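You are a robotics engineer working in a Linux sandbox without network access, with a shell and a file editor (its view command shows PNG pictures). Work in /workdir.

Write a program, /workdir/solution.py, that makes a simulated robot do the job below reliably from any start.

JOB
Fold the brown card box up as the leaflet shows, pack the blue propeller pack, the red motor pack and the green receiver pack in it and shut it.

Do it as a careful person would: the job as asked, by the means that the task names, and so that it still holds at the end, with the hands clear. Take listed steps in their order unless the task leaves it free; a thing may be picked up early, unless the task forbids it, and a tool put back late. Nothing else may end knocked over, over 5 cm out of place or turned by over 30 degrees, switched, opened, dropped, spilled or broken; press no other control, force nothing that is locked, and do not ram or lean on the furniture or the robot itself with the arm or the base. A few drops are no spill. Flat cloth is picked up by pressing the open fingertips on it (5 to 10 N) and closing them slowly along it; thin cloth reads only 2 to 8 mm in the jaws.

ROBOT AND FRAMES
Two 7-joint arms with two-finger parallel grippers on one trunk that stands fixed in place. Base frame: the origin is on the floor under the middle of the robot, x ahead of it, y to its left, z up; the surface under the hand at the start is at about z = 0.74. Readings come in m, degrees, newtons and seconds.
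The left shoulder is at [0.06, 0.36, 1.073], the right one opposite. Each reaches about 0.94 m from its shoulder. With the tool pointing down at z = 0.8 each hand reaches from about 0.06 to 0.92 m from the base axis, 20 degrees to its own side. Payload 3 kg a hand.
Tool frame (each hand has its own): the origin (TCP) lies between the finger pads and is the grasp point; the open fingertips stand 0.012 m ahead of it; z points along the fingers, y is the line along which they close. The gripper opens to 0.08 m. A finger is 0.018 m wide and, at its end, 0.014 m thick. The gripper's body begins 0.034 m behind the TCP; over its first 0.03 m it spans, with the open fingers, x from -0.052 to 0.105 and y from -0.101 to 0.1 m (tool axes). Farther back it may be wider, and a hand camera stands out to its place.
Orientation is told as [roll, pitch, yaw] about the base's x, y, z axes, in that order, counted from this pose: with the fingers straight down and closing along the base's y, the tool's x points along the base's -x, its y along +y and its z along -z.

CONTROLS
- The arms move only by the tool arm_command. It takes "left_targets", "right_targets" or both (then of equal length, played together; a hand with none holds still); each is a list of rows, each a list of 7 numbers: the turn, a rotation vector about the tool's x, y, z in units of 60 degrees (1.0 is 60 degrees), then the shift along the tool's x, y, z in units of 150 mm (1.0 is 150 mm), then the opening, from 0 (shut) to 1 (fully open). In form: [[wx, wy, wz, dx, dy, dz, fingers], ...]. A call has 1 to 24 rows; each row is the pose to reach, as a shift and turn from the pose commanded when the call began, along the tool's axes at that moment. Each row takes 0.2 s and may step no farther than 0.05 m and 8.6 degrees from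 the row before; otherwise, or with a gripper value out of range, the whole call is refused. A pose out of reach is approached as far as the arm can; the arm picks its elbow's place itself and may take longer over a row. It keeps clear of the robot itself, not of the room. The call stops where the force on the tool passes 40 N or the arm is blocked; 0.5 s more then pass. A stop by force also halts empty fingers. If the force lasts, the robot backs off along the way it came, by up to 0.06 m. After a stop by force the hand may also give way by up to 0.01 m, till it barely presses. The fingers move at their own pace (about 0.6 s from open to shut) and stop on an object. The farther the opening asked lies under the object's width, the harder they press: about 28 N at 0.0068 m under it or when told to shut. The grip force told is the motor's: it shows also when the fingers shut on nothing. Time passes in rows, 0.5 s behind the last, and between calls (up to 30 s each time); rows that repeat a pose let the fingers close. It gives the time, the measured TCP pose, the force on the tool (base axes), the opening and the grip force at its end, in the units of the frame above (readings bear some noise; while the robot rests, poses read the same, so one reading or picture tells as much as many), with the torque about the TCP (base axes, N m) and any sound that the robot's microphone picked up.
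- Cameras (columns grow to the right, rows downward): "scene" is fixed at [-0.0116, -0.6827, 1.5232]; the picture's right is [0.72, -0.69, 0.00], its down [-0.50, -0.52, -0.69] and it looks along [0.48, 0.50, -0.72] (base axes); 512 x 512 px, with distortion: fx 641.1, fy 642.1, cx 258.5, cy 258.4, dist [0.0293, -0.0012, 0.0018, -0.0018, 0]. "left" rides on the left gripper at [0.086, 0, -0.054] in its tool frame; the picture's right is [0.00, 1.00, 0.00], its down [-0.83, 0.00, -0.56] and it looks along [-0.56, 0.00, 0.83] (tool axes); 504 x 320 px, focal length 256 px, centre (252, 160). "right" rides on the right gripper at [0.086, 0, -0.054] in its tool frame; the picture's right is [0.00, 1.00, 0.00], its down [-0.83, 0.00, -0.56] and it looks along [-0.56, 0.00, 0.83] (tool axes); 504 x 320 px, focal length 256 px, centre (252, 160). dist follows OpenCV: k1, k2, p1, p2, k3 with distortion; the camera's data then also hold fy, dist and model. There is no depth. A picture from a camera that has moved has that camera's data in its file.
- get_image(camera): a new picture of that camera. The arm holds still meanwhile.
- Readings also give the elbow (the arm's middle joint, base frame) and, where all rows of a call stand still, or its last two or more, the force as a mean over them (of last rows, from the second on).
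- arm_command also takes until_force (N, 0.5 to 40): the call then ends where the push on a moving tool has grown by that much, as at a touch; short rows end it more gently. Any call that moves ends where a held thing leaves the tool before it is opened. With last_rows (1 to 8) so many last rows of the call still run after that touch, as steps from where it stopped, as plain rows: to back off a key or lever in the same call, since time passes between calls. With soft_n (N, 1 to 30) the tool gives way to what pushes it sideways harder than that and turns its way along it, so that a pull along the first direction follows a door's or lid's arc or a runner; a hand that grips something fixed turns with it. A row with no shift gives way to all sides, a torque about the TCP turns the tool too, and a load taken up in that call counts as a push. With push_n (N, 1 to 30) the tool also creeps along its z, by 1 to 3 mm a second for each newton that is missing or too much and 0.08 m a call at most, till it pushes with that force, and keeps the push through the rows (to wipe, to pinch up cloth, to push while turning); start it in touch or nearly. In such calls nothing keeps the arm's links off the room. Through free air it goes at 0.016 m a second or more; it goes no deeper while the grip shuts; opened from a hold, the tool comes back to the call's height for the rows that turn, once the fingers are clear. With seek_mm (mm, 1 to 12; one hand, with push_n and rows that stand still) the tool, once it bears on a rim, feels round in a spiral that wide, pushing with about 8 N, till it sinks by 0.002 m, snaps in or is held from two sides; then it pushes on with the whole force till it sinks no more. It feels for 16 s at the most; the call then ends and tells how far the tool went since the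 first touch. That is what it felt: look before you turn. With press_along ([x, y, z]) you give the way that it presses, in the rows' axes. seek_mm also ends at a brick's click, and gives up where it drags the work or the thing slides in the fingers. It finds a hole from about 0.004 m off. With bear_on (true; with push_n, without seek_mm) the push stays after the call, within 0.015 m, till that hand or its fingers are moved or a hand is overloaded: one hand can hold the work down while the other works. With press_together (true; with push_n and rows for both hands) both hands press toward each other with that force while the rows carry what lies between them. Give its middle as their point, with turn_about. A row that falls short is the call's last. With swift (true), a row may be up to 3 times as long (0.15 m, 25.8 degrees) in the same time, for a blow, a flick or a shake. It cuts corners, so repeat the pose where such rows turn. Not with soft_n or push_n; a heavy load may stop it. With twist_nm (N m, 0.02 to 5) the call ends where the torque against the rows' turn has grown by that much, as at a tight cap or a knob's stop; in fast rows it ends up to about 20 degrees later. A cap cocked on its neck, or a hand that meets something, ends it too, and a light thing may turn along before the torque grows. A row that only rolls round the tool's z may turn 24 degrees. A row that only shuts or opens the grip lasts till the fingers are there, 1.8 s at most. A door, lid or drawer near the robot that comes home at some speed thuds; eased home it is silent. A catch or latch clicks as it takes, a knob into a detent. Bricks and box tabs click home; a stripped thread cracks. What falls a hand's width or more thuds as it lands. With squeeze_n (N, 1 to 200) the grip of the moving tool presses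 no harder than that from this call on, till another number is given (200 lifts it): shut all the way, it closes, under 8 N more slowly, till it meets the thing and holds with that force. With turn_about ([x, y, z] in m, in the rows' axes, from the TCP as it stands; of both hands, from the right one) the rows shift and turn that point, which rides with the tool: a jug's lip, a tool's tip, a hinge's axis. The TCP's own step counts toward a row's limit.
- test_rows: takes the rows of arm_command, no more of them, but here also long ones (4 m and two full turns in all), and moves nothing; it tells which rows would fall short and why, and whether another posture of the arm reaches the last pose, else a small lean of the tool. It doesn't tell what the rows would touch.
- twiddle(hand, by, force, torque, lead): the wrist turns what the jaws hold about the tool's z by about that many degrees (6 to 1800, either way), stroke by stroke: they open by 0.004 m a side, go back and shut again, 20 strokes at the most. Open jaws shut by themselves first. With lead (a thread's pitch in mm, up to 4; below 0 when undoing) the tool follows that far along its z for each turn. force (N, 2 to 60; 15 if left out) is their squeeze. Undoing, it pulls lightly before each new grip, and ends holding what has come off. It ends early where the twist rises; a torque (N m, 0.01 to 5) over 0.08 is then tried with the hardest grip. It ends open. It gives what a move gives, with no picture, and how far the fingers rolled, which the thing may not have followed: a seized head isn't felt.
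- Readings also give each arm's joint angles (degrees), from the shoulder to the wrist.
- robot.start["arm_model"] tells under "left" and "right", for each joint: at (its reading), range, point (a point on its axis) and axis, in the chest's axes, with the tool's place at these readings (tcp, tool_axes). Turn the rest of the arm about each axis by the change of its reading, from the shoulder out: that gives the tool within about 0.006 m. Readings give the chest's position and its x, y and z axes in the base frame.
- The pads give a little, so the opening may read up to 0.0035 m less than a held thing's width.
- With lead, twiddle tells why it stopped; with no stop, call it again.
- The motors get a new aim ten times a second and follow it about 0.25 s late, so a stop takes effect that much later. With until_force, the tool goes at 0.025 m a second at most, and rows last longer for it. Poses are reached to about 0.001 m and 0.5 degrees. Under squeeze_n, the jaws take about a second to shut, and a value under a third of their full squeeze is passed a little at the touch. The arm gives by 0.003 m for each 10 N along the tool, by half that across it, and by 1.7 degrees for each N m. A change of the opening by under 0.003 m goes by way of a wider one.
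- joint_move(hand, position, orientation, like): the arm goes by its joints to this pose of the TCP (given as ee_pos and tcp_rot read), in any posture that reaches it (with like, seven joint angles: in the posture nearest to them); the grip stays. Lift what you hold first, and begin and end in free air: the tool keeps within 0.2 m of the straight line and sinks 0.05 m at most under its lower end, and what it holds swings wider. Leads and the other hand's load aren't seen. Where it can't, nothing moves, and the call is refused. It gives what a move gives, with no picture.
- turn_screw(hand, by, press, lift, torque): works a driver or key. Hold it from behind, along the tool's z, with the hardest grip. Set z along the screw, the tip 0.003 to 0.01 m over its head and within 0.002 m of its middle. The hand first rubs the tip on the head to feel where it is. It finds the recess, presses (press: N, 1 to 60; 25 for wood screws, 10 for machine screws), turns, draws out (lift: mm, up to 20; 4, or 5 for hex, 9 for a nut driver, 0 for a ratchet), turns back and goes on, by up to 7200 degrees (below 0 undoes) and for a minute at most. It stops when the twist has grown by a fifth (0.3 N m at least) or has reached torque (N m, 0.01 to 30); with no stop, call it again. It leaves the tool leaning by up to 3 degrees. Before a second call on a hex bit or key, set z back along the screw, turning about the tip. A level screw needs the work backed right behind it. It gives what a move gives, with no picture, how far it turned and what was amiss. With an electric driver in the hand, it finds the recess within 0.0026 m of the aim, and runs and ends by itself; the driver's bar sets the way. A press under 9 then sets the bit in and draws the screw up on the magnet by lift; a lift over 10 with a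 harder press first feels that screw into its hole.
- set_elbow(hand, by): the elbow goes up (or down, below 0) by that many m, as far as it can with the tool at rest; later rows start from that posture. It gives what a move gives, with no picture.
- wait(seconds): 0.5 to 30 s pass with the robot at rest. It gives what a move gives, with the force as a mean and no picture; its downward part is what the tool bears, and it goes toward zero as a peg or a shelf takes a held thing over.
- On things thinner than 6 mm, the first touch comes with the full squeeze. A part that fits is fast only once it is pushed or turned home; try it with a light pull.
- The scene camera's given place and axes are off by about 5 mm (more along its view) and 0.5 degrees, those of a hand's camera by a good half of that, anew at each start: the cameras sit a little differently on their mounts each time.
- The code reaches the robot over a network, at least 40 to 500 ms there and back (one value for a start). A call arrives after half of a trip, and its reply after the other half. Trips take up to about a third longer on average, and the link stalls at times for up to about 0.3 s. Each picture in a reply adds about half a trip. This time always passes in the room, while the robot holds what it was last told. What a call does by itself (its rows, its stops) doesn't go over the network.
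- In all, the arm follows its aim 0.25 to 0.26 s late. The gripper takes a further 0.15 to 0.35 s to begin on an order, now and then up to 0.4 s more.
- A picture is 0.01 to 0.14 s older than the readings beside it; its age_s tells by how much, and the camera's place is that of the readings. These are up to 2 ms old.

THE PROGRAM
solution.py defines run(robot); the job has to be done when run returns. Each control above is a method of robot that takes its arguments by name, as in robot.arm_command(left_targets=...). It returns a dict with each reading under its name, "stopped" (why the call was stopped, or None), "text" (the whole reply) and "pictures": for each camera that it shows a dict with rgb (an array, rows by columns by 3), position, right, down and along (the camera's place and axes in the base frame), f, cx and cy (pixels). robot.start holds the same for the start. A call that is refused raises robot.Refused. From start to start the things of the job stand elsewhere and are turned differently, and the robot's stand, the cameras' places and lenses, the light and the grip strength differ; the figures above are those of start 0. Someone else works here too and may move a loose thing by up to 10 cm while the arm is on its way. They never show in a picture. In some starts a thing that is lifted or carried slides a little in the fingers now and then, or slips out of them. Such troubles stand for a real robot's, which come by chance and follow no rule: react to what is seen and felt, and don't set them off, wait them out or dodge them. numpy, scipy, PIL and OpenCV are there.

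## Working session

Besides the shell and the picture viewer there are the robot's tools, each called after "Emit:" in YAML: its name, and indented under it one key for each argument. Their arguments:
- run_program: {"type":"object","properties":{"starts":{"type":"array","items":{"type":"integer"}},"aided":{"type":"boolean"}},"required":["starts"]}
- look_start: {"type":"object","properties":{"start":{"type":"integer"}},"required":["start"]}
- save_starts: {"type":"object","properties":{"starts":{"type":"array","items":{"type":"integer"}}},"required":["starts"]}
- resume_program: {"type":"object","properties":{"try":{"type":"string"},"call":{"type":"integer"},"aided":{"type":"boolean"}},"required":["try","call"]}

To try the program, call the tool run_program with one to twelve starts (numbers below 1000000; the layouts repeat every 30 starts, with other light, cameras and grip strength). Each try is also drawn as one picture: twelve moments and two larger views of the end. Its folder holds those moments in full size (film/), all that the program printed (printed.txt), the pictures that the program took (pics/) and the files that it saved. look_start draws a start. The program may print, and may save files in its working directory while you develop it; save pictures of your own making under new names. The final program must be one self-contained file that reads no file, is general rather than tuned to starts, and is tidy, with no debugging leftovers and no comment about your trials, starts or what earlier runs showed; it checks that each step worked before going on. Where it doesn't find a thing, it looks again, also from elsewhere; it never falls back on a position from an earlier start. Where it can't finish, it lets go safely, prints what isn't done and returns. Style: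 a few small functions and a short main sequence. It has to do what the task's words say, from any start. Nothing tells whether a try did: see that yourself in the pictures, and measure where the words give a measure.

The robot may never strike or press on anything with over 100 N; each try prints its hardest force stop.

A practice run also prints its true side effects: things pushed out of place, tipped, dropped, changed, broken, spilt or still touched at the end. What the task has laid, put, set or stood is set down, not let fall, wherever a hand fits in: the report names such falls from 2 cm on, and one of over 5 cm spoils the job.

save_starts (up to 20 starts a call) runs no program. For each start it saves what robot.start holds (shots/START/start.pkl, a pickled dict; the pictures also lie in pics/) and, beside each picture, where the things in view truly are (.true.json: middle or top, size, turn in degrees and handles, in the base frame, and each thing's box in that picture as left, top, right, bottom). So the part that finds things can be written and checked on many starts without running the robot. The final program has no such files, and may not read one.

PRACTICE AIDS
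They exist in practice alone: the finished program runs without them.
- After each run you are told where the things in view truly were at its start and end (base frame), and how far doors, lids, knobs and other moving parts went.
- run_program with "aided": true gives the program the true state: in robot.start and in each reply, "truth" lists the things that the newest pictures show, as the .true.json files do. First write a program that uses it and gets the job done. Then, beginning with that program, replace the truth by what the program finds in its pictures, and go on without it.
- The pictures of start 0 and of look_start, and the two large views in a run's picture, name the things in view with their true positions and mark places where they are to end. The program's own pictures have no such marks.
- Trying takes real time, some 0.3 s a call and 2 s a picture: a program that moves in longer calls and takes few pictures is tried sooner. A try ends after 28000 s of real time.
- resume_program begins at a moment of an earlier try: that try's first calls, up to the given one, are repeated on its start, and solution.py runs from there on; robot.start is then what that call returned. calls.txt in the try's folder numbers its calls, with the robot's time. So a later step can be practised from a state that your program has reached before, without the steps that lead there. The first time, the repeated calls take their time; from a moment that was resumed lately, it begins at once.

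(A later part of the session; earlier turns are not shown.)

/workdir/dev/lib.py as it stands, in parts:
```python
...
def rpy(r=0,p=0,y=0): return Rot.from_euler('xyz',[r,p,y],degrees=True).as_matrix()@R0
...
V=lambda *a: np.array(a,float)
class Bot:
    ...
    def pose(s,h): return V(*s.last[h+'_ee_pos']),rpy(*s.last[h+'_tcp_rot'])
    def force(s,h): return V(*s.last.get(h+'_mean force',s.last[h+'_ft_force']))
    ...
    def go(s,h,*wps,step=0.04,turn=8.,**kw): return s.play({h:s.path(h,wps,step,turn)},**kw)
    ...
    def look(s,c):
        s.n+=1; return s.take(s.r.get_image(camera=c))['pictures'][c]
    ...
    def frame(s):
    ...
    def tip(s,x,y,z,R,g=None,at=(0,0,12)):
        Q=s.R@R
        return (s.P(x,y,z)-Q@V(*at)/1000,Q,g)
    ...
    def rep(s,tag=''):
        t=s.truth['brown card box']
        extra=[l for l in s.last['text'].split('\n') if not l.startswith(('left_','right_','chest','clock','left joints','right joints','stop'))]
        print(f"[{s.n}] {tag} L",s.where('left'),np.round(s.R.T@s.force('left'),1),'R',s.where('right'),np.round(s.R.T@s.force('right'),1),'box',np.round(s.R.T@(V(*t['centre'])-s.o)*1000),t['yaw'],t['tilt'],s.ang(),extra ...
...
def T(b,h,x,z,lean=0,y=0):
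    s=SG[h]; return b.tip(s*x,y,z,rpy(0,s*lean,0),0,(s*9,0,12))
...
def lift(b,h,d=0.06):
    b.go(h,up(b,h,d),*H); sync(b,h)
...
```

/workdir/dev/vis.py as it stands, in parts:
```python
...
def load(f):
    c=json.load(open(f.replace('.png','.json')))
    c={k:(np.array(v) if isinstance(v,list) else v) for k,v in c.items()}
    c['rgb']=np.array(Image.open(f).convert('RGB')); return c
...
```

```bash
cd /workdir; cat dev/lib.py; cat dev/mk.sh dev/out.sh; ls dev runs
```

```text
import numpy as np, cv2, json
from scipy.spatial.transform import Rotation as Rot, Slerp
np.set_printoptions(precision=4,suppress=True,linewidth=200)
R0=np.diag([-1.,1,-1])
def rpy(r=0,p=0,y=0): return Rot.from_euler('xyz',[r,p,y],degrees=True).as_matrix()@R0
def rz(a): return Rot.from_euler('z',a,degrees=True).as_matrix()
def rx(a): return Rot.from_euler('x',a,degrees=True).as_matrix()
def ry(a): return Rot.from_euler('y',a,degrees=True).as_matrix()
V=lambda *a: np.array(a,float)
class Bot:
    def __init__(s,robot):
        s.r=robot; s.last=robot.start; s.cmd={}; s.grip={}; s.truth={}; s.n=0
        for h in('left','right'):
            s.cmd[h]=s.pose(h); s.grip[h]=min(1,max(0,s.last[h+'_gripper_width']/0.08))
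        s.take(robot.start)
    def take(s,rep):
        if 'left_ee_pos' in rep: s.last=rep
        t=rep.get('truth')
        if t:
            if isinstance(t,dict): t=t.get('things',t)
            s.fresh={x['name'].replace('brown card box ','') for x in t}
            for x in t: s.truth[x['name'].replace('brown card box ','')]=x
        return rep
    def pose(s,h): return V(*s.last[h+'_ee_pos']),rpy(*s.last[h+'_tcp_rot'])
    def force(s,h): return V(*s.last.get(h+'_mean force',s.last[h+'_ft_force']))
    def path(s,h,wps,step=0.04,turn=8.):
        p,R=s.cmd[h]; g=s.grip[h]; out=[]
        for w in wps:
            q=p if w[0] is None else np.array(w[0],float); Q=R if len(w)<2 or w[1] is None else w[1]
            if len(w)>2 and w[2] is not None: g=w[2]
            rv=Rot.from_matrix(R.T@Q).as_rotvec()
            n=max(1,int(np.ceil(max(np.linalg.norm(q-p)/step,np.degrees(np.linalg.norm(rv))/turn)-1e-6)))
            for i in range(1,n+1): out.append((p+(q-p)*i/n,R@Rot.from_rotvec(rv*i/n).as_matrix(),g))
            p,R=q,Q
        return out
    def rows(s,h,ps):
        p,R=s.cmd[h]
        return [[*map(float,np.degrees(Rot.from_matrix(R.T@Q).as_rotvec())/60),*map(float,R.T@(q-p)/0.15),float(g)] for q,Q,g in ps]
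    def play(s,paths,**kw):
        n=max(map(len,paths.values()))
        paths={h:p+[p[-1]]*(n-len(p)) for h,p in paths.items()}
        for i in range(0,n,24):
            rep=s.take(s.r.arm_command(**{h+'_targets':s.rows(h,p[i:i+24]) for h,p in paths.items()},**kw)); s.n+=1
            for h,p in paths.items():
                q,Q,g=p[i:i+24][-1]; s.grip[h]=g
                s.cmd[h]=(q,Q)
                if rep['stopped'] or 'push_n' in kw or "out of reach" in rep["text"]: s.cmd[h]=s.pose(h)
            if rep['stopped']: print('  stop:',rep['stopped'][11:75]) if 'as was asked' not in rep['stopped'] else None; break
        return rep
    def go(s,h,*wps,step=0.04,turn=8.,**kw): return s.play({h:s.path(h,wps,step,turn)},**kw)
    def both(s,l,r,step=0.04,turn=8.,**kw): return s.play({'left':s.path('left',l,step,turn),'right':s.path('right',r,step,turn)},**kw)
    def look(s,c):
        s.n+=1; return s.take(s.r.get_image(camera=c))['pictures'][c]
    def ang(s): return ' '.join(''.join(w[0] for w in k.split())+'=%.0f'%v['now'] for k,v in s.truth.items() if 'now' in v and abs(v['now'])>0.9 and k in s.fresh)
    def frame(s):
        t=s.truth['brown card box']; 
        a=t['yaw']+180
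        M={'brown card box':(0,0),'left side':(71.5,0),'right side':(-71.5,0),'front wall':(0,86.6),'back wall':(0,-86.6)}
        if abs(s.truth.get('back wall',{'now':9})['now'])<3: M['lid']=(0,-137.5)
        if abs(s.truth.get('front wall',{'now':9})['now'])<3: M['wall top']=(0,137.5)
        k=[n for n in M if n in s.fresh]
        A=np.array([complex(*M[n]) for n in k])/1000; B=np.array([complex(*s.truth[n].get('pivot',s.truth[n]['centre'])[:2]) for n in k])
        if len(k)>=4: a=np.degrees(np.angle(np.sum((B-B.mean())*np.conj(A-A.mean()))))
        c=B.mean()-A.mean()*np.exp(1j*np.radians(a))
        s.o=V(c.real,c.imag,0.74); s.a=(a+180)%360-180; s.R=rz(s.a)
    def P(s,x,y,z): return s.o+s.R@V(x,y,z)/1000
    def tip(s,x,y,z,R,g=None,at=(0,0,12)):
        Q=s.R@R
        return (s.P(x,y,z)-Q@V(*at)/1000,Q,g)
    def where(s,h,at=(0,0,12)):
        p,R=s.pose(h); return np.round(s.R.T@(p+R@V(*at)/1000-s.o)*1000,1)
    def rep(s,tag=''):
        t=s.truth['brown card box']
        extra=[l for l in s.last['text'].split('\n') if not l.startswith(('left_','right_','chest','clock','left joints','right joints','stop'))]
        print(f"[{s.n}] {tag} L",s.where('left'),np.round(s.R.T@s.force('left'),1),'R',s.where('right'),np.round(s.R.T@s.force('right'),1),'box',np.round(s.R.T@(V(*t['centre'])-s.o)*1000),t['yaw'],t['tilt'],s.ang(),extra or '')
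    def fix(s,h,w,tol=0.0004,n=3):
        # go to a pose and take out what is left of the error
        s.go(h,w); 
        for i in range(n):
            e=w[0]-s.pose(h)[0]
            if np.linalg.norm(e)<tol: break
            s.go(h,(s.cmd[h][0]+e,None))
        return np.round((s.cmd[h][0]-s.pose(h)[0])*1000,1)
    def press(s,h,x,y,R,n=12,g=None,z=3):
        s.go(h,s.tip(x,y,z+25,R,g)); s.go(h,s.tip(x,y,z+4,R,g),step=0.008); s.go(h,s.tip(x,y,z-4,R),step=0.0008,until_force=2)
        s.go(h,*[(None,)]*3,push_n=n,bear_on=True)
    def drag(s,h,x,y,d,turn=0,R=None,n=14):
        R=rpy(0,0,0) if R is None else R
        s.go(h,s.tip(x,y,30,R,1)); s.go(h,s.tip(x,y,7,R,1),step=0.008)
        s.go(h,s.tip(x,y,0,R,1),step=0.0008,until_force=2)
        s.go(h,*[(None,)]*3,push_n=n)
        p,Q=s.cmd[h]
        s.go(h,(p+V(*d,0),rz(turn)@Q),step=0.004,turn=1.5,push_n=n)
        s.go(h,(s.cmd[h][0]+V(0,0,0.03),None)); s.frame(); print('drag ->',s.o,s.a)
    def fix2(s,W,tol=0.0004,n=3):
        s.play({h:s.path(h,[w]) for h,w in W.items()})
        for i in range(n):
            E={h:w[0]-s.pose(h)[0] for h,w in W.items()}
            if max(map(np.linalg.norm,E.values()))<tol: break
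            s.play({h:s.path(h,[(s.cmd[h][0]+e,None)]) for h,e in E.items()})
H=[(None,)]*2
SG={'left':1,'right':-1}
def up(b,h,d): return (b.cmd[h][0]+V(0,0,d),None)
def place(b):
    b.frame(); foot=b.truth['box leaflet']['centre'][0]-0.0965
    b.go('right',b.tip(0,0,200,rpy(0,0,0)))
    for k in range(4):
        b.look('right'); b.frame()
        d=foot-0.163-b.o[0]; print('place',b.o,b.a,d)
        if abs(d)<0.007 and abs(b.a)<2.5: break
        b.drag('right',0,-30,(d*1.17,0),-b.a)
        b.go('right',b.tip(0,0,200,rpy(0,0,0)))

def T(b,h,x,z,lean=0,y=0):
    s=SG[h]; return b.tip(s*x,y,z,rpy(0,s*lean,0),0,(s*9,0,12))
def squeeze(b,X,Z,n):
    b.fix2({h:T(b,h,X[h],Z[h]) for h in SG},tol=0.0008); b.rep('down')
    for k in range(16):
        f=(b.R.T@(b.force('left')-b.force('right')))[0]/2
        if f>n: break
        st=np.clip((n+2-f)/4000,0.0007,0.002)
        d={h:b.R@V(-s*st,0,0)+V(0,0,0.6*(0.74+Z[h]/1000-b.pose(h)[0][2]+0.012)) for h,s in SG.items()}
        b.play({h:b.path(h,[(b.cmd[h][0]+d[h],None)]+H) for h in d})
    b.rep(f'in {k}')
def arcs(b,A,n):
    W={}
    for h,(a0,a1) in A.items():
        p,Q=b.cmd[h]; r=np.radians(np.linspace(a0,a1,n+1))
        W[h]=b.path(h,[(p+b.R@V(-SG[h]*51*(np.cos(r[0])-np.cos(a)),0,51*(np.sin(a)-np.sin(r[0])))/1000,Q) for a in r[1:]]+H)
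    b.play(W); b.rep(f'arc {A}')


def overfold(b,h,lean,last):
    pts=[T(b,h,89,39,lean*0.35)]
    for a in range(90,last+1,9):
        r=np.radians(a); pts.append(T(b,h,70+42*np.cos(r)+1.5*np.sin(r),1.5+42*np.sin(r)-1.5*np.cos(r),lean*min(1,0.55+(a-90)/100)))
    for i in range(0,len(pts),3):
        b.go(h,*pts[i:i+3],*H,step=0.005,turn=3); b.rep(f'{h} {i}')
def sides(b,last=135):
    L,R='left','right'
    b.go(R,T(b,R,128,60))
    b.go(L,b.tip(100,200,120,rpy(),0),T(b,L,128,60))
    b.both([T(b,L,128,6)],[T(b,R,128,6)],step=0.015)
    squeeze(b,{L:126,R:126},{L:1.1,R:1.1},23)
    arcs(b,{L:(0,28),R:(0,28)},16)
    b.both([T(b,L,128,14),T(b,L,128,4)],[T(b,R,128,14),T(b,R,128,5)],step=0.005); b.rep('released')
    squeeze(b,{L:124,R:124},{L:3,R:3},12)
    arcs(b,{L:(13,36),R:(13,54)},18)
    x=b.where(L,(9,0,12))[0]-71.5-51*np.cos(np.radians(39))-1; print('shift',x); b.o=b.P(x,0,0)
    overfold(b,R,18,last)
    b.both([T(b,L,126,18),T(b,L,126,9)],[T(b,R,60,42,14),T(b,R,98,42,5)],step=0.008); b.rep('released')
    b.go(R,T(b,R,98,9.5,3),T(b,R,76,9.5,3),step=0.008)
    squeeze(b,{L:122,R:74},{L:8,R:9.5},7)
    arcs(b,{L:(19,56)},16)
    x=b.where(R,(-9,0,12))[0]+72; print('shift',x); b.o=b.P(x,0,0)
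    overfold(b,L,26,last)
    b.go(L,T(b,L,60,42,20),T(b,L,100,42,0),step=0.008); b.rep('released')
    b.go(R,T(b,R,95,9.5),step=0.008)
    b.both([up(b,L,.08)],[up(b,R,.08)]); b.rep('done')
def ear(b,h,sx,sy,last=140,z=33):
    def at(a,z=z,out=0):
        a=np.radians(a); d=V(-sx*np.sin(a),sy*np.cos(a)); n=V(sx*np.cos(a),sy*np.sin(a))
        c=V(sx*71.5,sy*83.3)+44*d+(1.5+out+9*abs(n[0])+14*abs(n[1]))*n
        return b.tip(*c,z,rpy(),0)
    b.go(h,at(0,85,24)); b.go(h,at(0,z,24),step=0.02)
    b.go(h,at(0),*H,step=0.008); b.rep(f'ear {sx} {sy} 0')
    for A in (range(10,50,10),range(50,100,10),range(100,last+1,10)):
        b.go(h,*[at(a) for a in A],*H); b.rep(f'   {A[-1]}')
    b.go(h,*[at(a) for a in range(last-15,80,-15)],at(85,85)); b.rep('   off')
def ears(b):
    L,R='left','right'
    b.look('scene'); b.frame()
    b.press(L,0,172,rpy(0,0,-90),22,1); b.rep('hold')
    ear(b,R,1,-1); ear(b,R,-1,-1)
    b.go(L,up(b,L,0.08)); b.look('scene'); b.frame()
    b.go(R,b.tip(0,-180,100,rpy(0,0,90),1))
    b.press(R,0,-180,rpy(0,0,90),22,1); b.rep('hold')
    ear(b,L,1,1); ear(b,L,-1,1)
def sync(b,h): b.cmd[h]=b.pose(h)
def lift(b,h,d=0.06):
    b.go(h,up(b,h,d),*H); sync(b,h)
def hold_ears(b):
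    R='right'; Q=rpy(0,0,90); y=-97
    b.go(R,b.tip(0,y,95,Q,1)); b.fix(R,b.tip(0,y,68,Q,1),0.001)
    for z,g in((61,.95),(58,.8),(54.5,.64),(50.5,.49),(47.5,.38),(45,.28)):
        b.go(R,b.tip(0,y,z,Q,g),*H); b.rep(f'ears {z}')
    b.go(R,*[(None,)]*5,push_n=25,bear_on=True); b.rep('bear')
def edge(b,h,y,z,n,sy=1):
    Q=rpy(); F=lambda y,z:b.tip(0,y,z,Q,0,(0,-14*sy,12))
    b.go(h,F(y,z+25)); b.go(h,F(y,z+5),step=0.008); b.go(h,F(y,z+1),*H,step=0.0015)
    for k in range(20):
        f=sy*(b.R.T@b.force(h))[1]
        if f>n: break
        st=np.clip((n+1-f)/4000,0.0006,0.0016)
        b.go(h,(b.cmd[h][0]+b.R@V(0,-sy*st,0)+V(0,0,0.6*(0.752+z/1000-b.pose(h)[0][2])),None),*H)
    b.rep(f'edge {k}')
def swing(b,h,r,A,sy=1):
    p,Q=b.cmd[h]; a0=np.radians(A[0][0])
    for B in A:
        b.go(h,*[(p+b.R@V(0,sy*r*(np.cos(a)-np.cos(a0)),r*(np.sin(a)-np.sin(a0)))/1000,Q) for a in np.radians(B)],*H); b.rep(f'swing {B[-1]}')

def curl(f,t,i,L=49.6):
    a=np.radians(np.cumsum([f,t,i])); l=V(51,6.9,L); return V(86.5+l@np.cos(a),1.5+l@np.sin(a))
def follow(b,h,S):
    p,Q=b.cmd[h]; c0=curl(*S[0][0])
    for B in S:
        b.go(h,*[(p+b.R@V(0,*(curl(*a)-c0))/1000,Q) for a in B],*H,step=0.008); b.rep(f'curl {B[-1]}')
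#!/bin/bash
cd /workdir; cat "$@" > solution.py; python3 -m py_compile solution.py && echo built
d=$(ls -d /workdir/runs/* | tail -1); cat $d/printed.txt
dev:
e1.py
e10.py
e11.py
e12.py
e13.py
e14.py
e15.py
e16.py
e17.py
e18.py
e19.py
e2.py
e20.py
e21.py
e3.py
e4.py
e5.py
e6.py
e7.py
e8.py
e9.py
kin.py
lib.py
mk.sh
mont.py
out.sh
short.py
vis.py

runs:
003_start0
004_start0
005_start0
006_start0
007_start0
008_start0
009_start0
010_start0
011_start0
012_start0
013_start0
014_start0
015_start0
016_start0
017_start0
018_start0
019_start0
020_start0
021_start0
022_start0
023_start0
024_start0
025_start0
026_start0
027_start0
028_start0
```

```bash
cd /workdir; cat dev/e18.py dev/e20.py dev/e21.py; cat dev/mont.py; ls start0/pics runs/028_start0 runs/028_start0/pics
```

```text
def run(robot):
    b=Bot(robot)
    place(b)
    sides(b)
    b.go('left',(V(0.45,0.2,0.95),rpy(0,0,0)))
    b.look('scene'); b.rep('end')
def run(robot):
    b=Bot(robot); b.look('scene'); b.frame(); b.rep('start')
    assert b.truth['right side']['now']>65 and b.truth['left side']['now']>65
    ears(b)
    b.go('left',b.tip(0,230,120,rpy()))
    b.look('scene'); b.look('left'); b.rep('end')
def run(robot):
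    b=Bot(robot); L,R='left','right'
    lift(b,R,0.1); b.look('left'); b.look('right'); b.look('scene'); b.frame(); b.rep('start')
    hold_ears(b)
    b.look('right'); b.look('left'); b.rep('held')
    edge(b,L,199,0.9,7)
    follow(b,L,[[(a,a,a) for a in np.arange(0,10.1,1)],[(12,11,11),(14,12,12)],[(16,12,12),(18,13,13)],[(20,13,13),(22,14,14)],[(24,14,14),(26,15,15)]])
    b.look('left')
    p=b.where(L)
    b.go(L,b.tip(0,205,35,rpy()),b.tip(0,218,20,rpy()),*H,step=0.008); b.rep('released')
import sys
from PIL import Image, ImageDraw
# usage: mont.py out cols scale files...
out,cols,sc=sys.argv[1],int(sys.argv[2]),float(sys.argv[3]); fs=sys.argv[4:]
ims=[]
for f in fs:
    im=Image.open(f).convert('RGB')
    if ('_left' in f or '_right' in f): im=im.rotate(180)
    im=im.resize((int(im.width*sc),int(im.height*sc)),Image.LANCZOS)
    ImageDraw.Draw(im).text((3,3),f.split('/')[-1],fill=(255,255,0))
    ims.append(im)
w=max(i.width for i in ims);h=max(i.height for i in ims)
W=Image.new('RGB',(w*cols,h*((len(ims)+cols-1)//cols)))
for i,im in enumerate(ims): W.paste(im,((i%cols)*w,(i//cols)*h))
W.save(out)
runs/028_start0:
calls.txt
film
film.png
pics
printed.txt
solution.py

runs/028_start0/pics:
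127_left.json
127_left.png
129_left.json
129_left.png
130_right.json
130_right.png
131_scene.json
131_scene.png
143_right.json
143_right.png
144_left.json
144_left.png
161_left.json
161_left.png

start0/pics:
000_left.json
000_left.png
000_right.json
000_right.png
000_scene.json
000_scene.png
```

```bash
cd /workdir; cat runs/028_start0/printed.txt; tail -5 runs/028_start0/calls.txt; python3 dev/mont.py /tmp/m.png 2 1.5 runs/028_start0/pics/143_right.png runs/028_start0/pics/144_left.png runs/028_start0/pics/161_left.png runs/028_start0/pics/131_scene.png
```

```text
[4] start L [ -0.9 228.5 111.3] [-0.1  0.2 -0.3] R [   0.8 -181.6   97.3] [-0.5  0.1  0.4] box [ 0. -0.  2.] -179.0 0 rbe=72 rfe=71 lfe=70 lbe=70 
[8] ears 61 L [ -0.8 228.5 111.3] [ 0.1  0.2 -0.2] R [  0.1 -96.1  60.6] [-0.4 -0.4  1.8] box [0. 1. 1.] -179.0 0 rbe=72 rs=71 lbe=69 ls=64 
[9] ears 58 L [ -0.9 228.5 111.3] [-0.  -0.  -0.1] R [  0.4 -95.6  58.7] [-1.1 -1.2  5. ] box [0. 1. 1.] -179.0 0 rbe=72 rs=72 lbe=69 ls=68 
[10] ears 54.5 L [ -0.9 228.5 111.4] [-0.  -0.1  0.2] R [  0.8 -95.8  55.6] [-0.4 -2.3  7.8] box [0. 1. 1.] -179.0 0 rbe=72 rs=75 lbe=69 ls=74 
[11] ears 50.5 L [ -0.9 228.4 111.3] [0.2 0.1 0. ] R [  0.1 -96.   51.7] [ 0.4 -1.9  7. ] box [0. 1. 1.] -179.0 0 rbe=72 rs=81 lbe=69 ls=80 
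[12] ears 47.5 L [ -0.9 228.5 111.3] [-0.1  0.1  0.3] R [  0.4 -95.7  48.4] [ 0.4 -1.6  7.4] box [0. 1. 1.] -179.0 0 rbe=72 rs=85 lbe=69 ls=84 
[13] ears 45 L [ -0.9 228.5 111.3] [-0.  -0.1 -0.1] R [  0.1 -95.2  45.3] [ 0.2 -1.4  6.5] box [0. 1. 1.] -179.0 0 rbe=72 rs=89 lbe=69 ls=88 
[14] bear L [ -1.1 228.5 111.5] [-0.1  0.2  0. ] R [ -0.  -95.9  40.4] [-3.9 -4.  19.6] box [0. 1. 1.] -179.0 0 rbe=71 rs=92 lbe=68 ls=92 
[16] held L [ -1.1 228.5 111.5] [-0.1  0.2  0. ] R [ -0.  -95.9  40.4] [-3.9 -4.  19.6] box [0. 1. 1.] -179.0 0 rbe=71 rs=92 lbe=68 ls=92 
[25] edge 6 L [  2.  207.7   0.7] [-2.2  7.4  1.8] R [  1.1 -95.4  40. ] [-3.  -4.4 24.8] box [1. 2. 1.] -178.0 0 rbe=71 rfe=70 lfe=70 rs=92 lbe=68 ls=92 
[26] curl (np.float64(10.0), np.float64(10.0), np.float64(10.0)) L [  1.9 199.2  36.1] [0.2 5.8 0.7] R [  1.3 -96.1  40.3] [-2.5 -5.9 24.9] box [1. 2. 3.] -178.0 1 bw=1 rbe=71 iw=14 wt=18 fw=1 rfe=70 lfe=70 rs=92 lbe=68 ls=92 
[27] curl (14, 12, 12) L [  1.8 193.8  47.1] [0.1 3.8 0.6] R [  1.4 -96.5  40.4] [-2.1 -6.  24.8] box [1. 2. 4.] -178.0 2 bw=2 rbe=71 iw=14 wt=26 fw=2 rfe=71 lfe=70 rs=92 lbe=68 ls=92 
[28] curl (18, 13, 13) L [  2.1 188.   55.6] [-0.1 -0.2  0.1] R [  1.4 -95.9  40.3] [-2.  -4.  24.3] box [1. 2. 3.] -178.0 1 bw=1 rbe=71 iw=-1 wt=8 rfe=70 lfe=70 rs=92 lbe=68 ls=92 
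[29] curl (22, 14, 14) L [  1.7 182.9  63. ] [-0.3  0.2 -0. ] R [  1.4 -95.6  40.3] [-2.3 -3.5 24.2] box [1. 2. 3.] -178.0 1 rbe=71 iw=-1 wt=8 rfe=70 lfe=70 rs=92 lbe=68 ls=92 
[30] curl (26, 15, 15) L [  1.6 176.3  69.3] [-0.3 -0.1  0.3] R [  1.4 -95.6  40.3] [-2.  -3.5 24.2] box [1. 2. 3.] -178.0 1 rbe=71 iw=-1 wt=8 rfe=70 lfe=70 rs=92 lbe=68 ls=92 
[32] released L [  1.2 218.1  19.4] [ 0.   0.  -0.3] R [  1.5 -95.6  40.3] [-2.2 -3.6 23.9] box [1. 2. 2.] -178.0 1 rbe=71 iw=-1 wt=8 rfe=70 lfe=70 rs=92 lbe=68 ls=92 
126 205.7 s arm_command
127 207.3 s arm_command
128 208.8 s arm_command
129 209.1 s get_image
130 212.1 s arm_command
```

View /tmp/m.png

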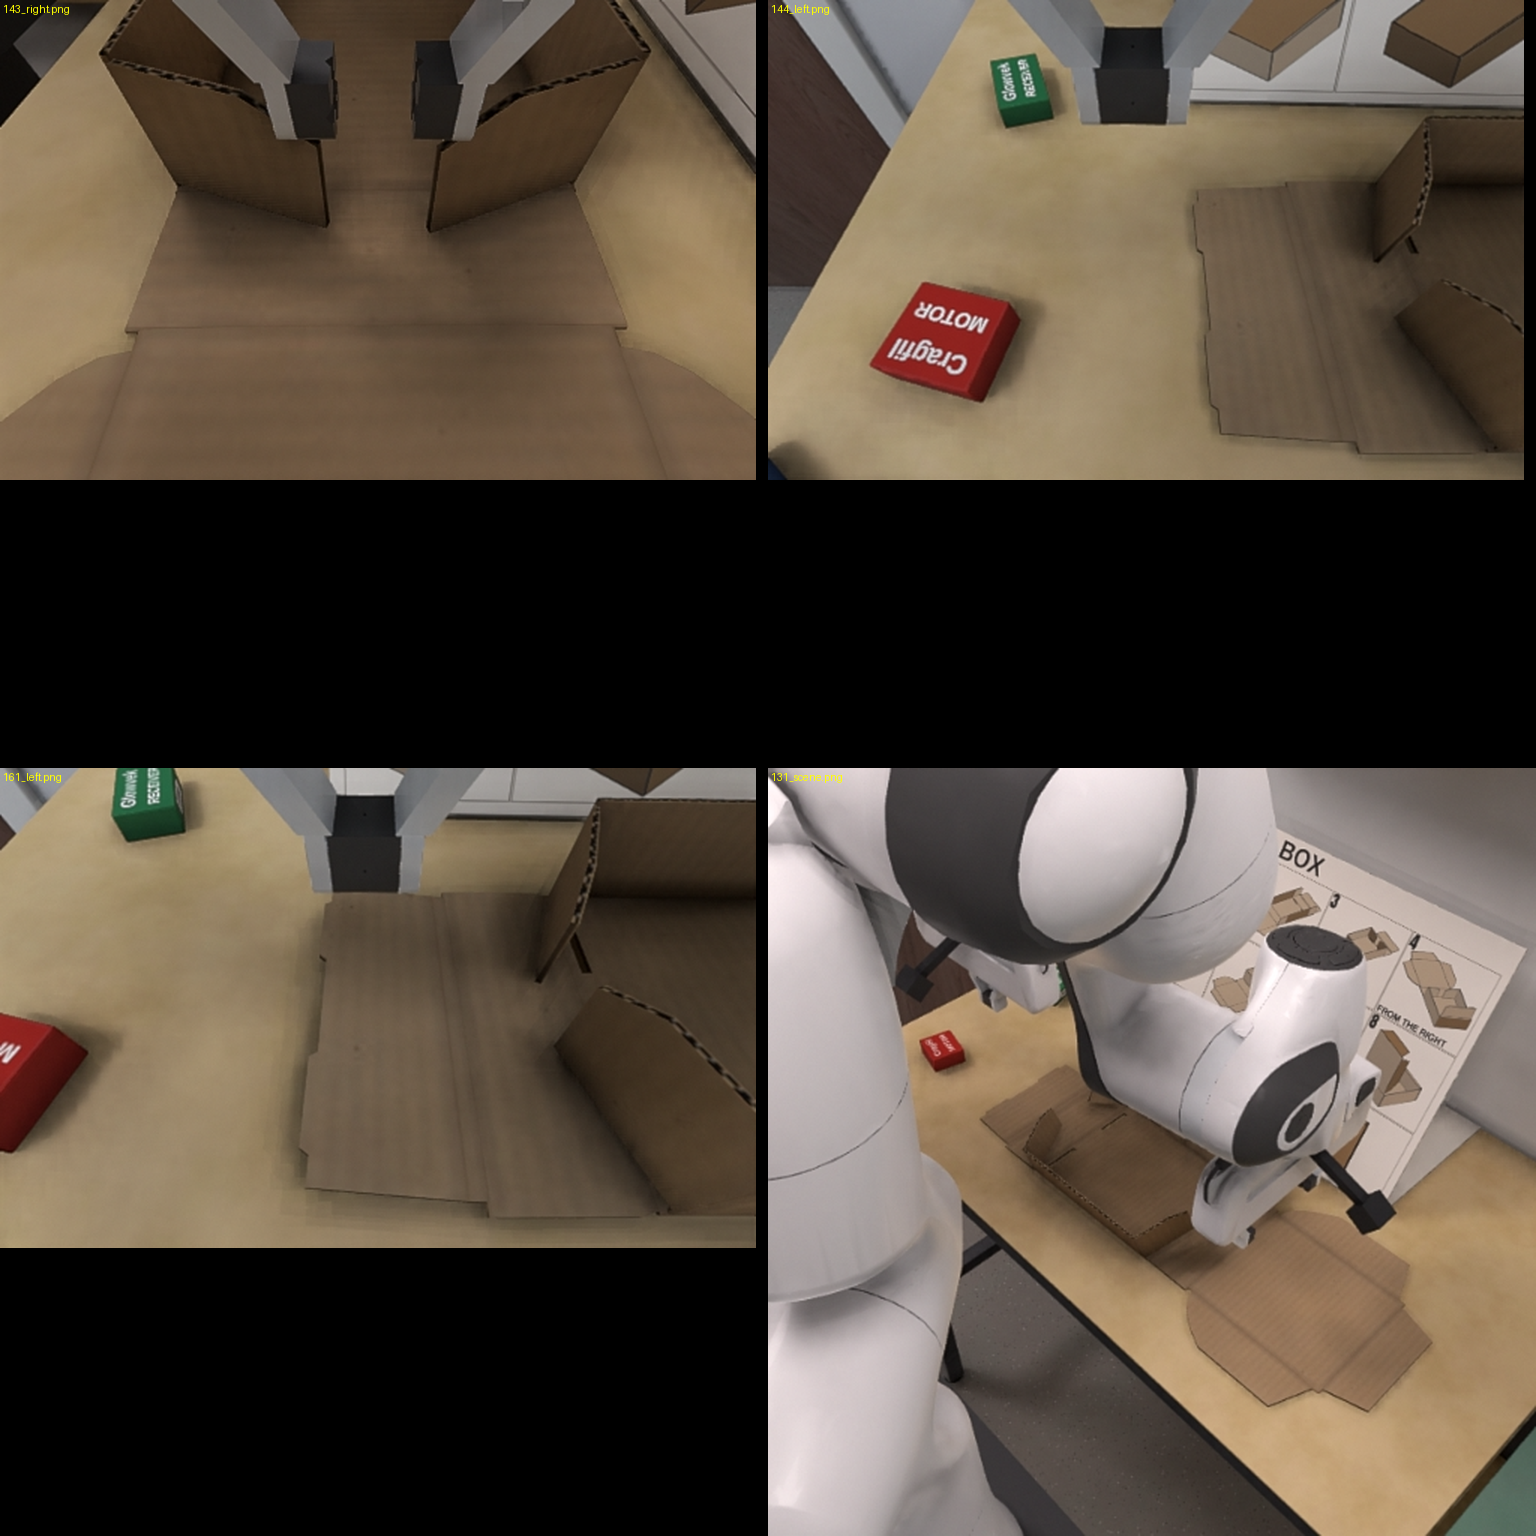

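View /workdir/start0/pics/000_scene.png

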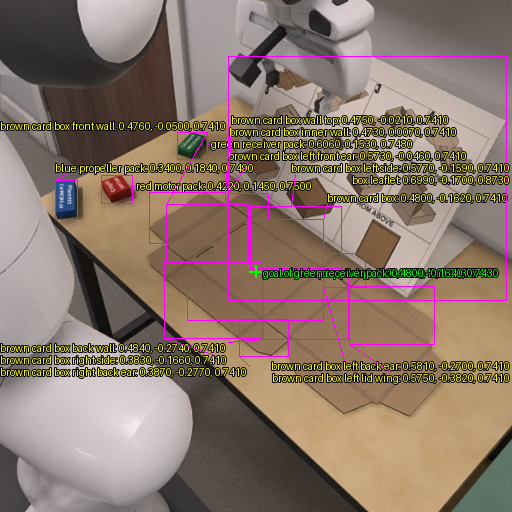

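```bash
cd /workdir; cat runs/027_start0/printed.txt; ls /tmp/*.png | head -50; cat dev/vis.py
```

```text
[4] start L [ -1.1 228.5 111. ] [-0.   0.3 -0.5] R [   0.8 -180.7   96.4] [-0.3 -0.2  0.7] box [ 0. -0.  2.] -179.0 0 rbe=72 lbe=70 rfe=71 lfe=70 
[8] ears 62 L [ -1.1 228.4 111. ] [ 0.3 -0.1 -0.2] R [  0.4 -96.6  62. ] [ 0.2 -0.1  0.2] box [ 0. -0.  1.] -179.0 0 rbe=72 lbe=70 rs=71 ls=63 
[9] ears 59 L [ -1.1 228.4 111. ] [-0.1  0.1  0.2] R [  0.4 -97.   59.9] [-1.2 -1.   3.2] box [0. 1. 1.] -179.0 0 rbe=72 lbe=69 rs=71 ls=66 
[10] ears 56 L [ -1.2 228.5 111. ] [0.1 0.1 0.2] R [  1.  -96.7  58. ] [-0.9 -1.5  6.1] box [0. 1. 1.] -179.0 0 rbe=73 lbe=69 rs=75 ls=70 
[11] ears 53.5 L [ -1.1 228.5 111. ] [-0.1 -0.4 -0.1] R [  0.3 -96.6  55.4] [-0.4 -1.1  5.6] box [0. 1. 1.] -179.0 0 rbe=73 lbe=69 rs=78 ls=76 
[12] ears 51.5 L [ -1.1 228.4 111. ] [-0.   0.3 -0.1] R [  0.3 -96.6  53.1] [-0.3 -1.3  6.4] box [0. 1. 1.] -179.0 0 rbe=72 lbe=69 rs=81 ls=79 
[13] bear L [ -1.3 228.5 111.2] [-0.  -0.3  0.1] R [  1.5 -97.5  49.1] [-2.4 -4.6 20.2] box [0. 1. 2.] -178.0 0 rbe=71 lbe=68 rs=84 ls=80 
[15] held L [ -1.3 228.5 111.2] [-0.  -0.3  0.1] R [  1.5 -97.5  49.1] [-2.4 -4.6 20.2] box [0. 1. 2.] -178.0 0 rbe=71 lbe=68 rs=84 ls=80 
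[24] edge 6 L [  1.6 209.    1.1] [-1.9 10.   1.5] R [  2.  -98.4  47.5] [-0.3 -9.  23.7] box [0. 3. 1.] -178.0 0 rbe=67 lbe=62 rfe=70 lfe=70 rs=86 ls=83 
[25] swing 4.0 L [  2.2 208.3   7.9] [-1.3  8.5  0.2] R [  2.  -98.5  47.5] [-0.4 -8.7 23.9] box [0. 3. 1.] -178.0 0 rbe=66 lbe=62 iw=2 wt=2 fw=2 rfe=70 lfe=70 rs=86 ls=83 
[26] swing 10.0 L [  2.2 206.5  20.8] [-0.9  7.7  1. ] R [  1.9 -98.6  47.3] [-0.7 -8.2 23.7] box [0. 3. 1.] -178.0 0 rbe=66 lbe=62 iw=6 wt=6 fw=4 rfe=70 lfe=70 rs=86 ls=83 
[27] swing 20.0 L [  2.4 201.2  38.5] [-0.6  4.1  0.5] R [  1.9 -98.8  47.2] [-0.4 -8.3 23.3] box [0. 3. 1.] -178.0 0 rbe=66 lbe=61 iw=10 wt=10 fw=11 rfe=70 lfe=70 rs=87 ls=84 
[29] released L [  2.2 215.6  24.3] [ 0.1  0.1 -0.1] R [  2.  -99.   46.8] [-0.1 -8.  23.7] box [0. 4. 2.] -178.0 0 rbe=65 lbe=60 rfe=70 lfe=70 rs=87 ls=84 
/tmp/m.png
import numpy as np, cv2, json
from PIL import Image
def load(f):
    c=json.load(open(f.replace('.png','.json')))
    c={k:(np.array(v) if isinstance(v,list) else v) for k,v in c.items()}
    c['rgb']=np.array(Image.open(f).convert('RGB')); return c
def project(c,P):
    d=np.asarray(P)-c['position']; z=d@c['along']; x=d@c['right']/z; y=d@c['down']/z
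    if 'dist' in c:
        k1,k2,p1,p2,k3=c['dist']; r=x*x+y*y; q=1+k1*r+k2*r*r+k3*r**3
        x,y=x*q+2*p1*x*y+p2*(r+2*x*x),y*q+p1*(r+2*y*y)+2*p2*x*y
    return np.stack([c['cx']+c['f']*x,c['cy']+c.get('fy',c['f'])*y],-1),z
def top(c,o,yaw,xr,yr,res,z):
    # picture: up=+x, left=+y
    xs=np.arange(xr[1],xr[0],-res); ys=np.arange(yr[1],yr[0],-res)
    X,Y=np.meshgrid(xs,ys,indexing='ij'); a=np.radians(yaw)
    P=np.stack([o[0]+X*np.cos(a)-Y*np.sin(a),o[1]+X*np.sin(a)+Y*np.cos(a),0*X+z],-1)
    uv,zz=project(c,P); uv[zz<0.01]=-10
    return cv2.remap(c['rgb'],uv[...,0].astype('f4'),uv[...,1].astype('f4'),cv2.INTER_CUBIC)
```

```bash
cd /workdir; python3 - <<'E'
import json,glob
t=json.load(open(sorted(glob.glob('shots/0/pics/*scene.true.json'))[0]))
t=t['things'] if isinstance(t,dict) and 'things' in t else t
for x in t: print(x)
E
cat >> dev/lib.py <<'E'

def edge2(b,h,y,z,n,Q,at,sy=1):
    F=lambda y,z:b.tip(0,y,z,Q,0,at)
    b.go(h,F(y,z+25)); b.go(h,F(y,z+5),step=0.008); b.go(h,F(y,z+1),*H,step=0.0015)
    for k in range(20):
        f=sy*(b.R.T@b.force(h))[1]
        if f>n: break
        st=np.clip((n+1-f)/4000,0.0006,0.0016)
        b.go(h,(b.cmd[h][0]+b.R@V(0,-sy*st,0)+V(0,0,0.6*(0.752+z/1000-b.pose(h)[0][2])),None),*H)
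    b.rep(f'edge {k}')
def polar(b,h,r0,a0,S,sy=1):
    p,Q=b.cmd[h]; c=lambda r,a:V(0,sy*r*np.cos(np.radians(a)),r*np.sin(np.radians(a)))
    for B in S:
        b.go(h,*[(p+b.R@(c(r,a)-c(r0,a0))/1000,Q) for r,a in B],*H,step=0.008); b.rep(f'polar {B[-1]}')
E
cat > dev/e22.py <<'E'
def run(robot):
    b=Bot(robot); L,R='left','right'
    lift(b,R,0.1); b.look('left'); b.look('right'); b.look('scene'); b.frame(); b.rep('start')
    Q=rpy(0,0,-90)
    b.go(L,b.tip(0,215,100,Q,0))
    b.go(R,b.tip(0,-30,100,rpy(0,0,90),1))
    b.go(R,b.tip(0,-30,14,rpy(0,0,90),1),step=0.02)
    b.go(R,b.tip(0,-30,5,rpy(0,0,90),1),*H,step=0.002); b.rep('near')
    b.go(R,*[(None,)]*6,push_n=22,bear_on=True); b.rep('bear')
    b.look('right'); b.look('scene')
    edge2(b,L,199,0.9,8,Q,(-9,0,12))
    A=lambda a0,a1,r0,r1,n=5:list(zip(np.linspace(r0,r1,n+1)[1:].round(1).tolist(),np.linspace(a0,a1,n+1)[1:].round(1).tolist()))
    polar(b,L,107.5,0,[A(0,10,107.5,107.3),A(10,18,107.3,106.5),A(18,24,106.5,105.5,3),A(24,30,105.5,104.5,3)])
    b.look('left')
    b.go(L,b.tip(0,203,25,Q),b.tip(0,211,10,Q),*H,step=0.008); b.rep('released')
    edge2(b,L,198,0.9,6,Q,(-9,0,12))
    polar(b,L,107.5,5,[A(5,15,107.5,107),A(15,25,107,105.5),A(25,35,105.5,103.5),A(35,45,103.5,101),A(45,55,101,98),A(55,65,98,94),A(65,75,94,88),A(75,90,88,80)])
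    b.look('left'); b.look('right'); b.look('scene'); b.rep('end')
E
dev/mk.sh dev/lib.py dev/e22.py
```

```text
{'name': 'brown card box', 'centre': [0.48, -0.162, 0.741], 'size': [0.143, 0.173, 0.003], 'yaw': -178.0, 'tilt': 0, 'foot_top_z': [0.74, 0.743], 'box': [187, 219, 323, 320]}
{'name': 'blue propeller pack', 'centre': [0.34, 0.184, 0.749], 'size': [0.084, 0.034, 0.018], 'yaw': -122.0, 'tilt': 0, 'foot_top_z': [0.74, 0.758], 'box': [55, 180, 77, 219]}
{'name': 'brown card box inside', 'top': [0.48, -0.164, 0.743], 'size': [0.116, 0.136], 'yaw': -178.0}
{'name': 'red motor pack', 'centre': [0.422, 0.145, 0.75], 'size': [0.044, 0.04, 0.02], 'yaw': 77.0, 'tilt': 0, 'foot_top_z': [0.74, 0.76], 'box': [101, 175, 132, 203]}
{'name': 'green receiver pack', 'centre': [0.606, 0.153, 0.748], 'size': [0.058, 0.034, 0.017], 'yaw': 20.0, 'tilt': 0, 'foot_top_z': [0.74, 0.757], 'box': [177, 132, 207, 159]}
{'name': 'box leaflet', 'centre': [0.699, -0.17, 0.873], 'size': [0.42, 0.193, 0.265], 'yaw': -90.0, 'tilt': 0, 'foot_top_z': [0.74, 1.005], 'box': [228, 56, 506, 300]}
{'name': 'brown card box left side', 'centre': [0.577, -0.159, 0.741], 'moves': 'turns', 'axis': [0.04, -1.0, 0.0], 'pivot': [0.551, -0.16, 0.741], 'now': -0.0, 'shut_open': [90.0, 0.0], 'box': [250, 206, 341, 268]}
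{'name': 'brown card box left back ear', 'centre': [0.581, -0.27, 0.741], 'handles': [[0.571, -0.293, 0.741]], 'moves': 'turns', 'axis': [-1.0, -0.04, 0.0], 'pivot': [0.58, -0.242, 0.741], 'now': 0.0, 'shut_open': [90.0, 0.0], 'box': [323, 253, 365, 287]}
{'name': 'brown card box back wall', 'centre': [0.484, -0.274, 0.741], 'moves': 'turns', 'axis': [-1.0, -0.04, 0.0], 'pivot': [0.483, -0.249, 0.741], 'now': -0.0, 'shut_open': [90.0, 0.0], 'box': [263, 270, 348, 339]}
{'name': 'brown card box left front ear', 'centre': [0.573, -0.046, 0.741], 'handles': [[0.561, -0.024, 0.741]], 'moves': 'turns', 'axis': [1.0, 0.04, 0.0], 'pivot': [0.574, -0.076, 0.741], 'now': -0.0, 'shut_open': [90.0, 0.0], 'box': [228, 193, 268, 219]}
{'name': 'brown card box inner wall', 'centre': [0.473, 0.007, 0.741], 'handles': [[0.473, 0.024, 0.741]], 'moves': 'turns', 'axis': [1.0, 0.04, 0.0], 'pivot': [0.474, -0.018, 0.741], 'now': 0.0, 'shut_open': [90.0, 0.0], 'box': [149, 192, 225, 243]}
{'name': 'brown card box front wall', 'centre': [0.476, -0.05, 0.741], 'moves': 'turns', 'axis': [1.0, 0.04, 0.0], 'pivot': [0.477, -0.076, 0.741], 'now': -0.0, 'shut_open': [90.0, 0.0], 'box': [166, 204, 248, 262]}
{'name': 'brown card box right side', 'centre': [0.383, -0.166, 0.741], 'moves': 'turns', 'axis': [-0.04, 1.0, 0.0], 'pivot': [0.408, -0.165, 0.741], 'now': -0.0, 'shut_open': [90.0, 0.0], 'box': [164, 262, 261, 338]}
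{'name': 'brown card box wall top', 'centre': [0.475, -0.021, 0.741], 'moves': 'turns', 'axis': [1.0, 0.04, 0.0], 'pivot': [0.475, -0.025, 0.741], 'now': -0.0, 'shut_open': [90.0, 0.0], 'box': [166, 204, 227, 245]}
{'name': 'brown card box right back ear', 'centre': [0.387, -0.277, 0.741], 'handles': [[0.392, -0.299, 0.741]], 'moves': 'turns', 'axis': [-1.0, -0.04, 0.0], 'pivot': [0.385, -0.249, 0.741], 'now': 0.0, 'shut_open': [90.0, 0.0], 'box': [239, 319, 288, 356]}
{'name': 'brown card box left lid wing', 'centre': [0.575, -0.382, 0.741], 'handles': [[0.59, -0.393, 0.741]], 'moves': 'turns', 'axis': [0.04, -1.0, 0.0], 'pivot': [0.555, -0.379, 0.741], 'now': 0.0, 'shut_open': [90.0, 0.0], 'box': [349, 286, 434, 344]}
built
```

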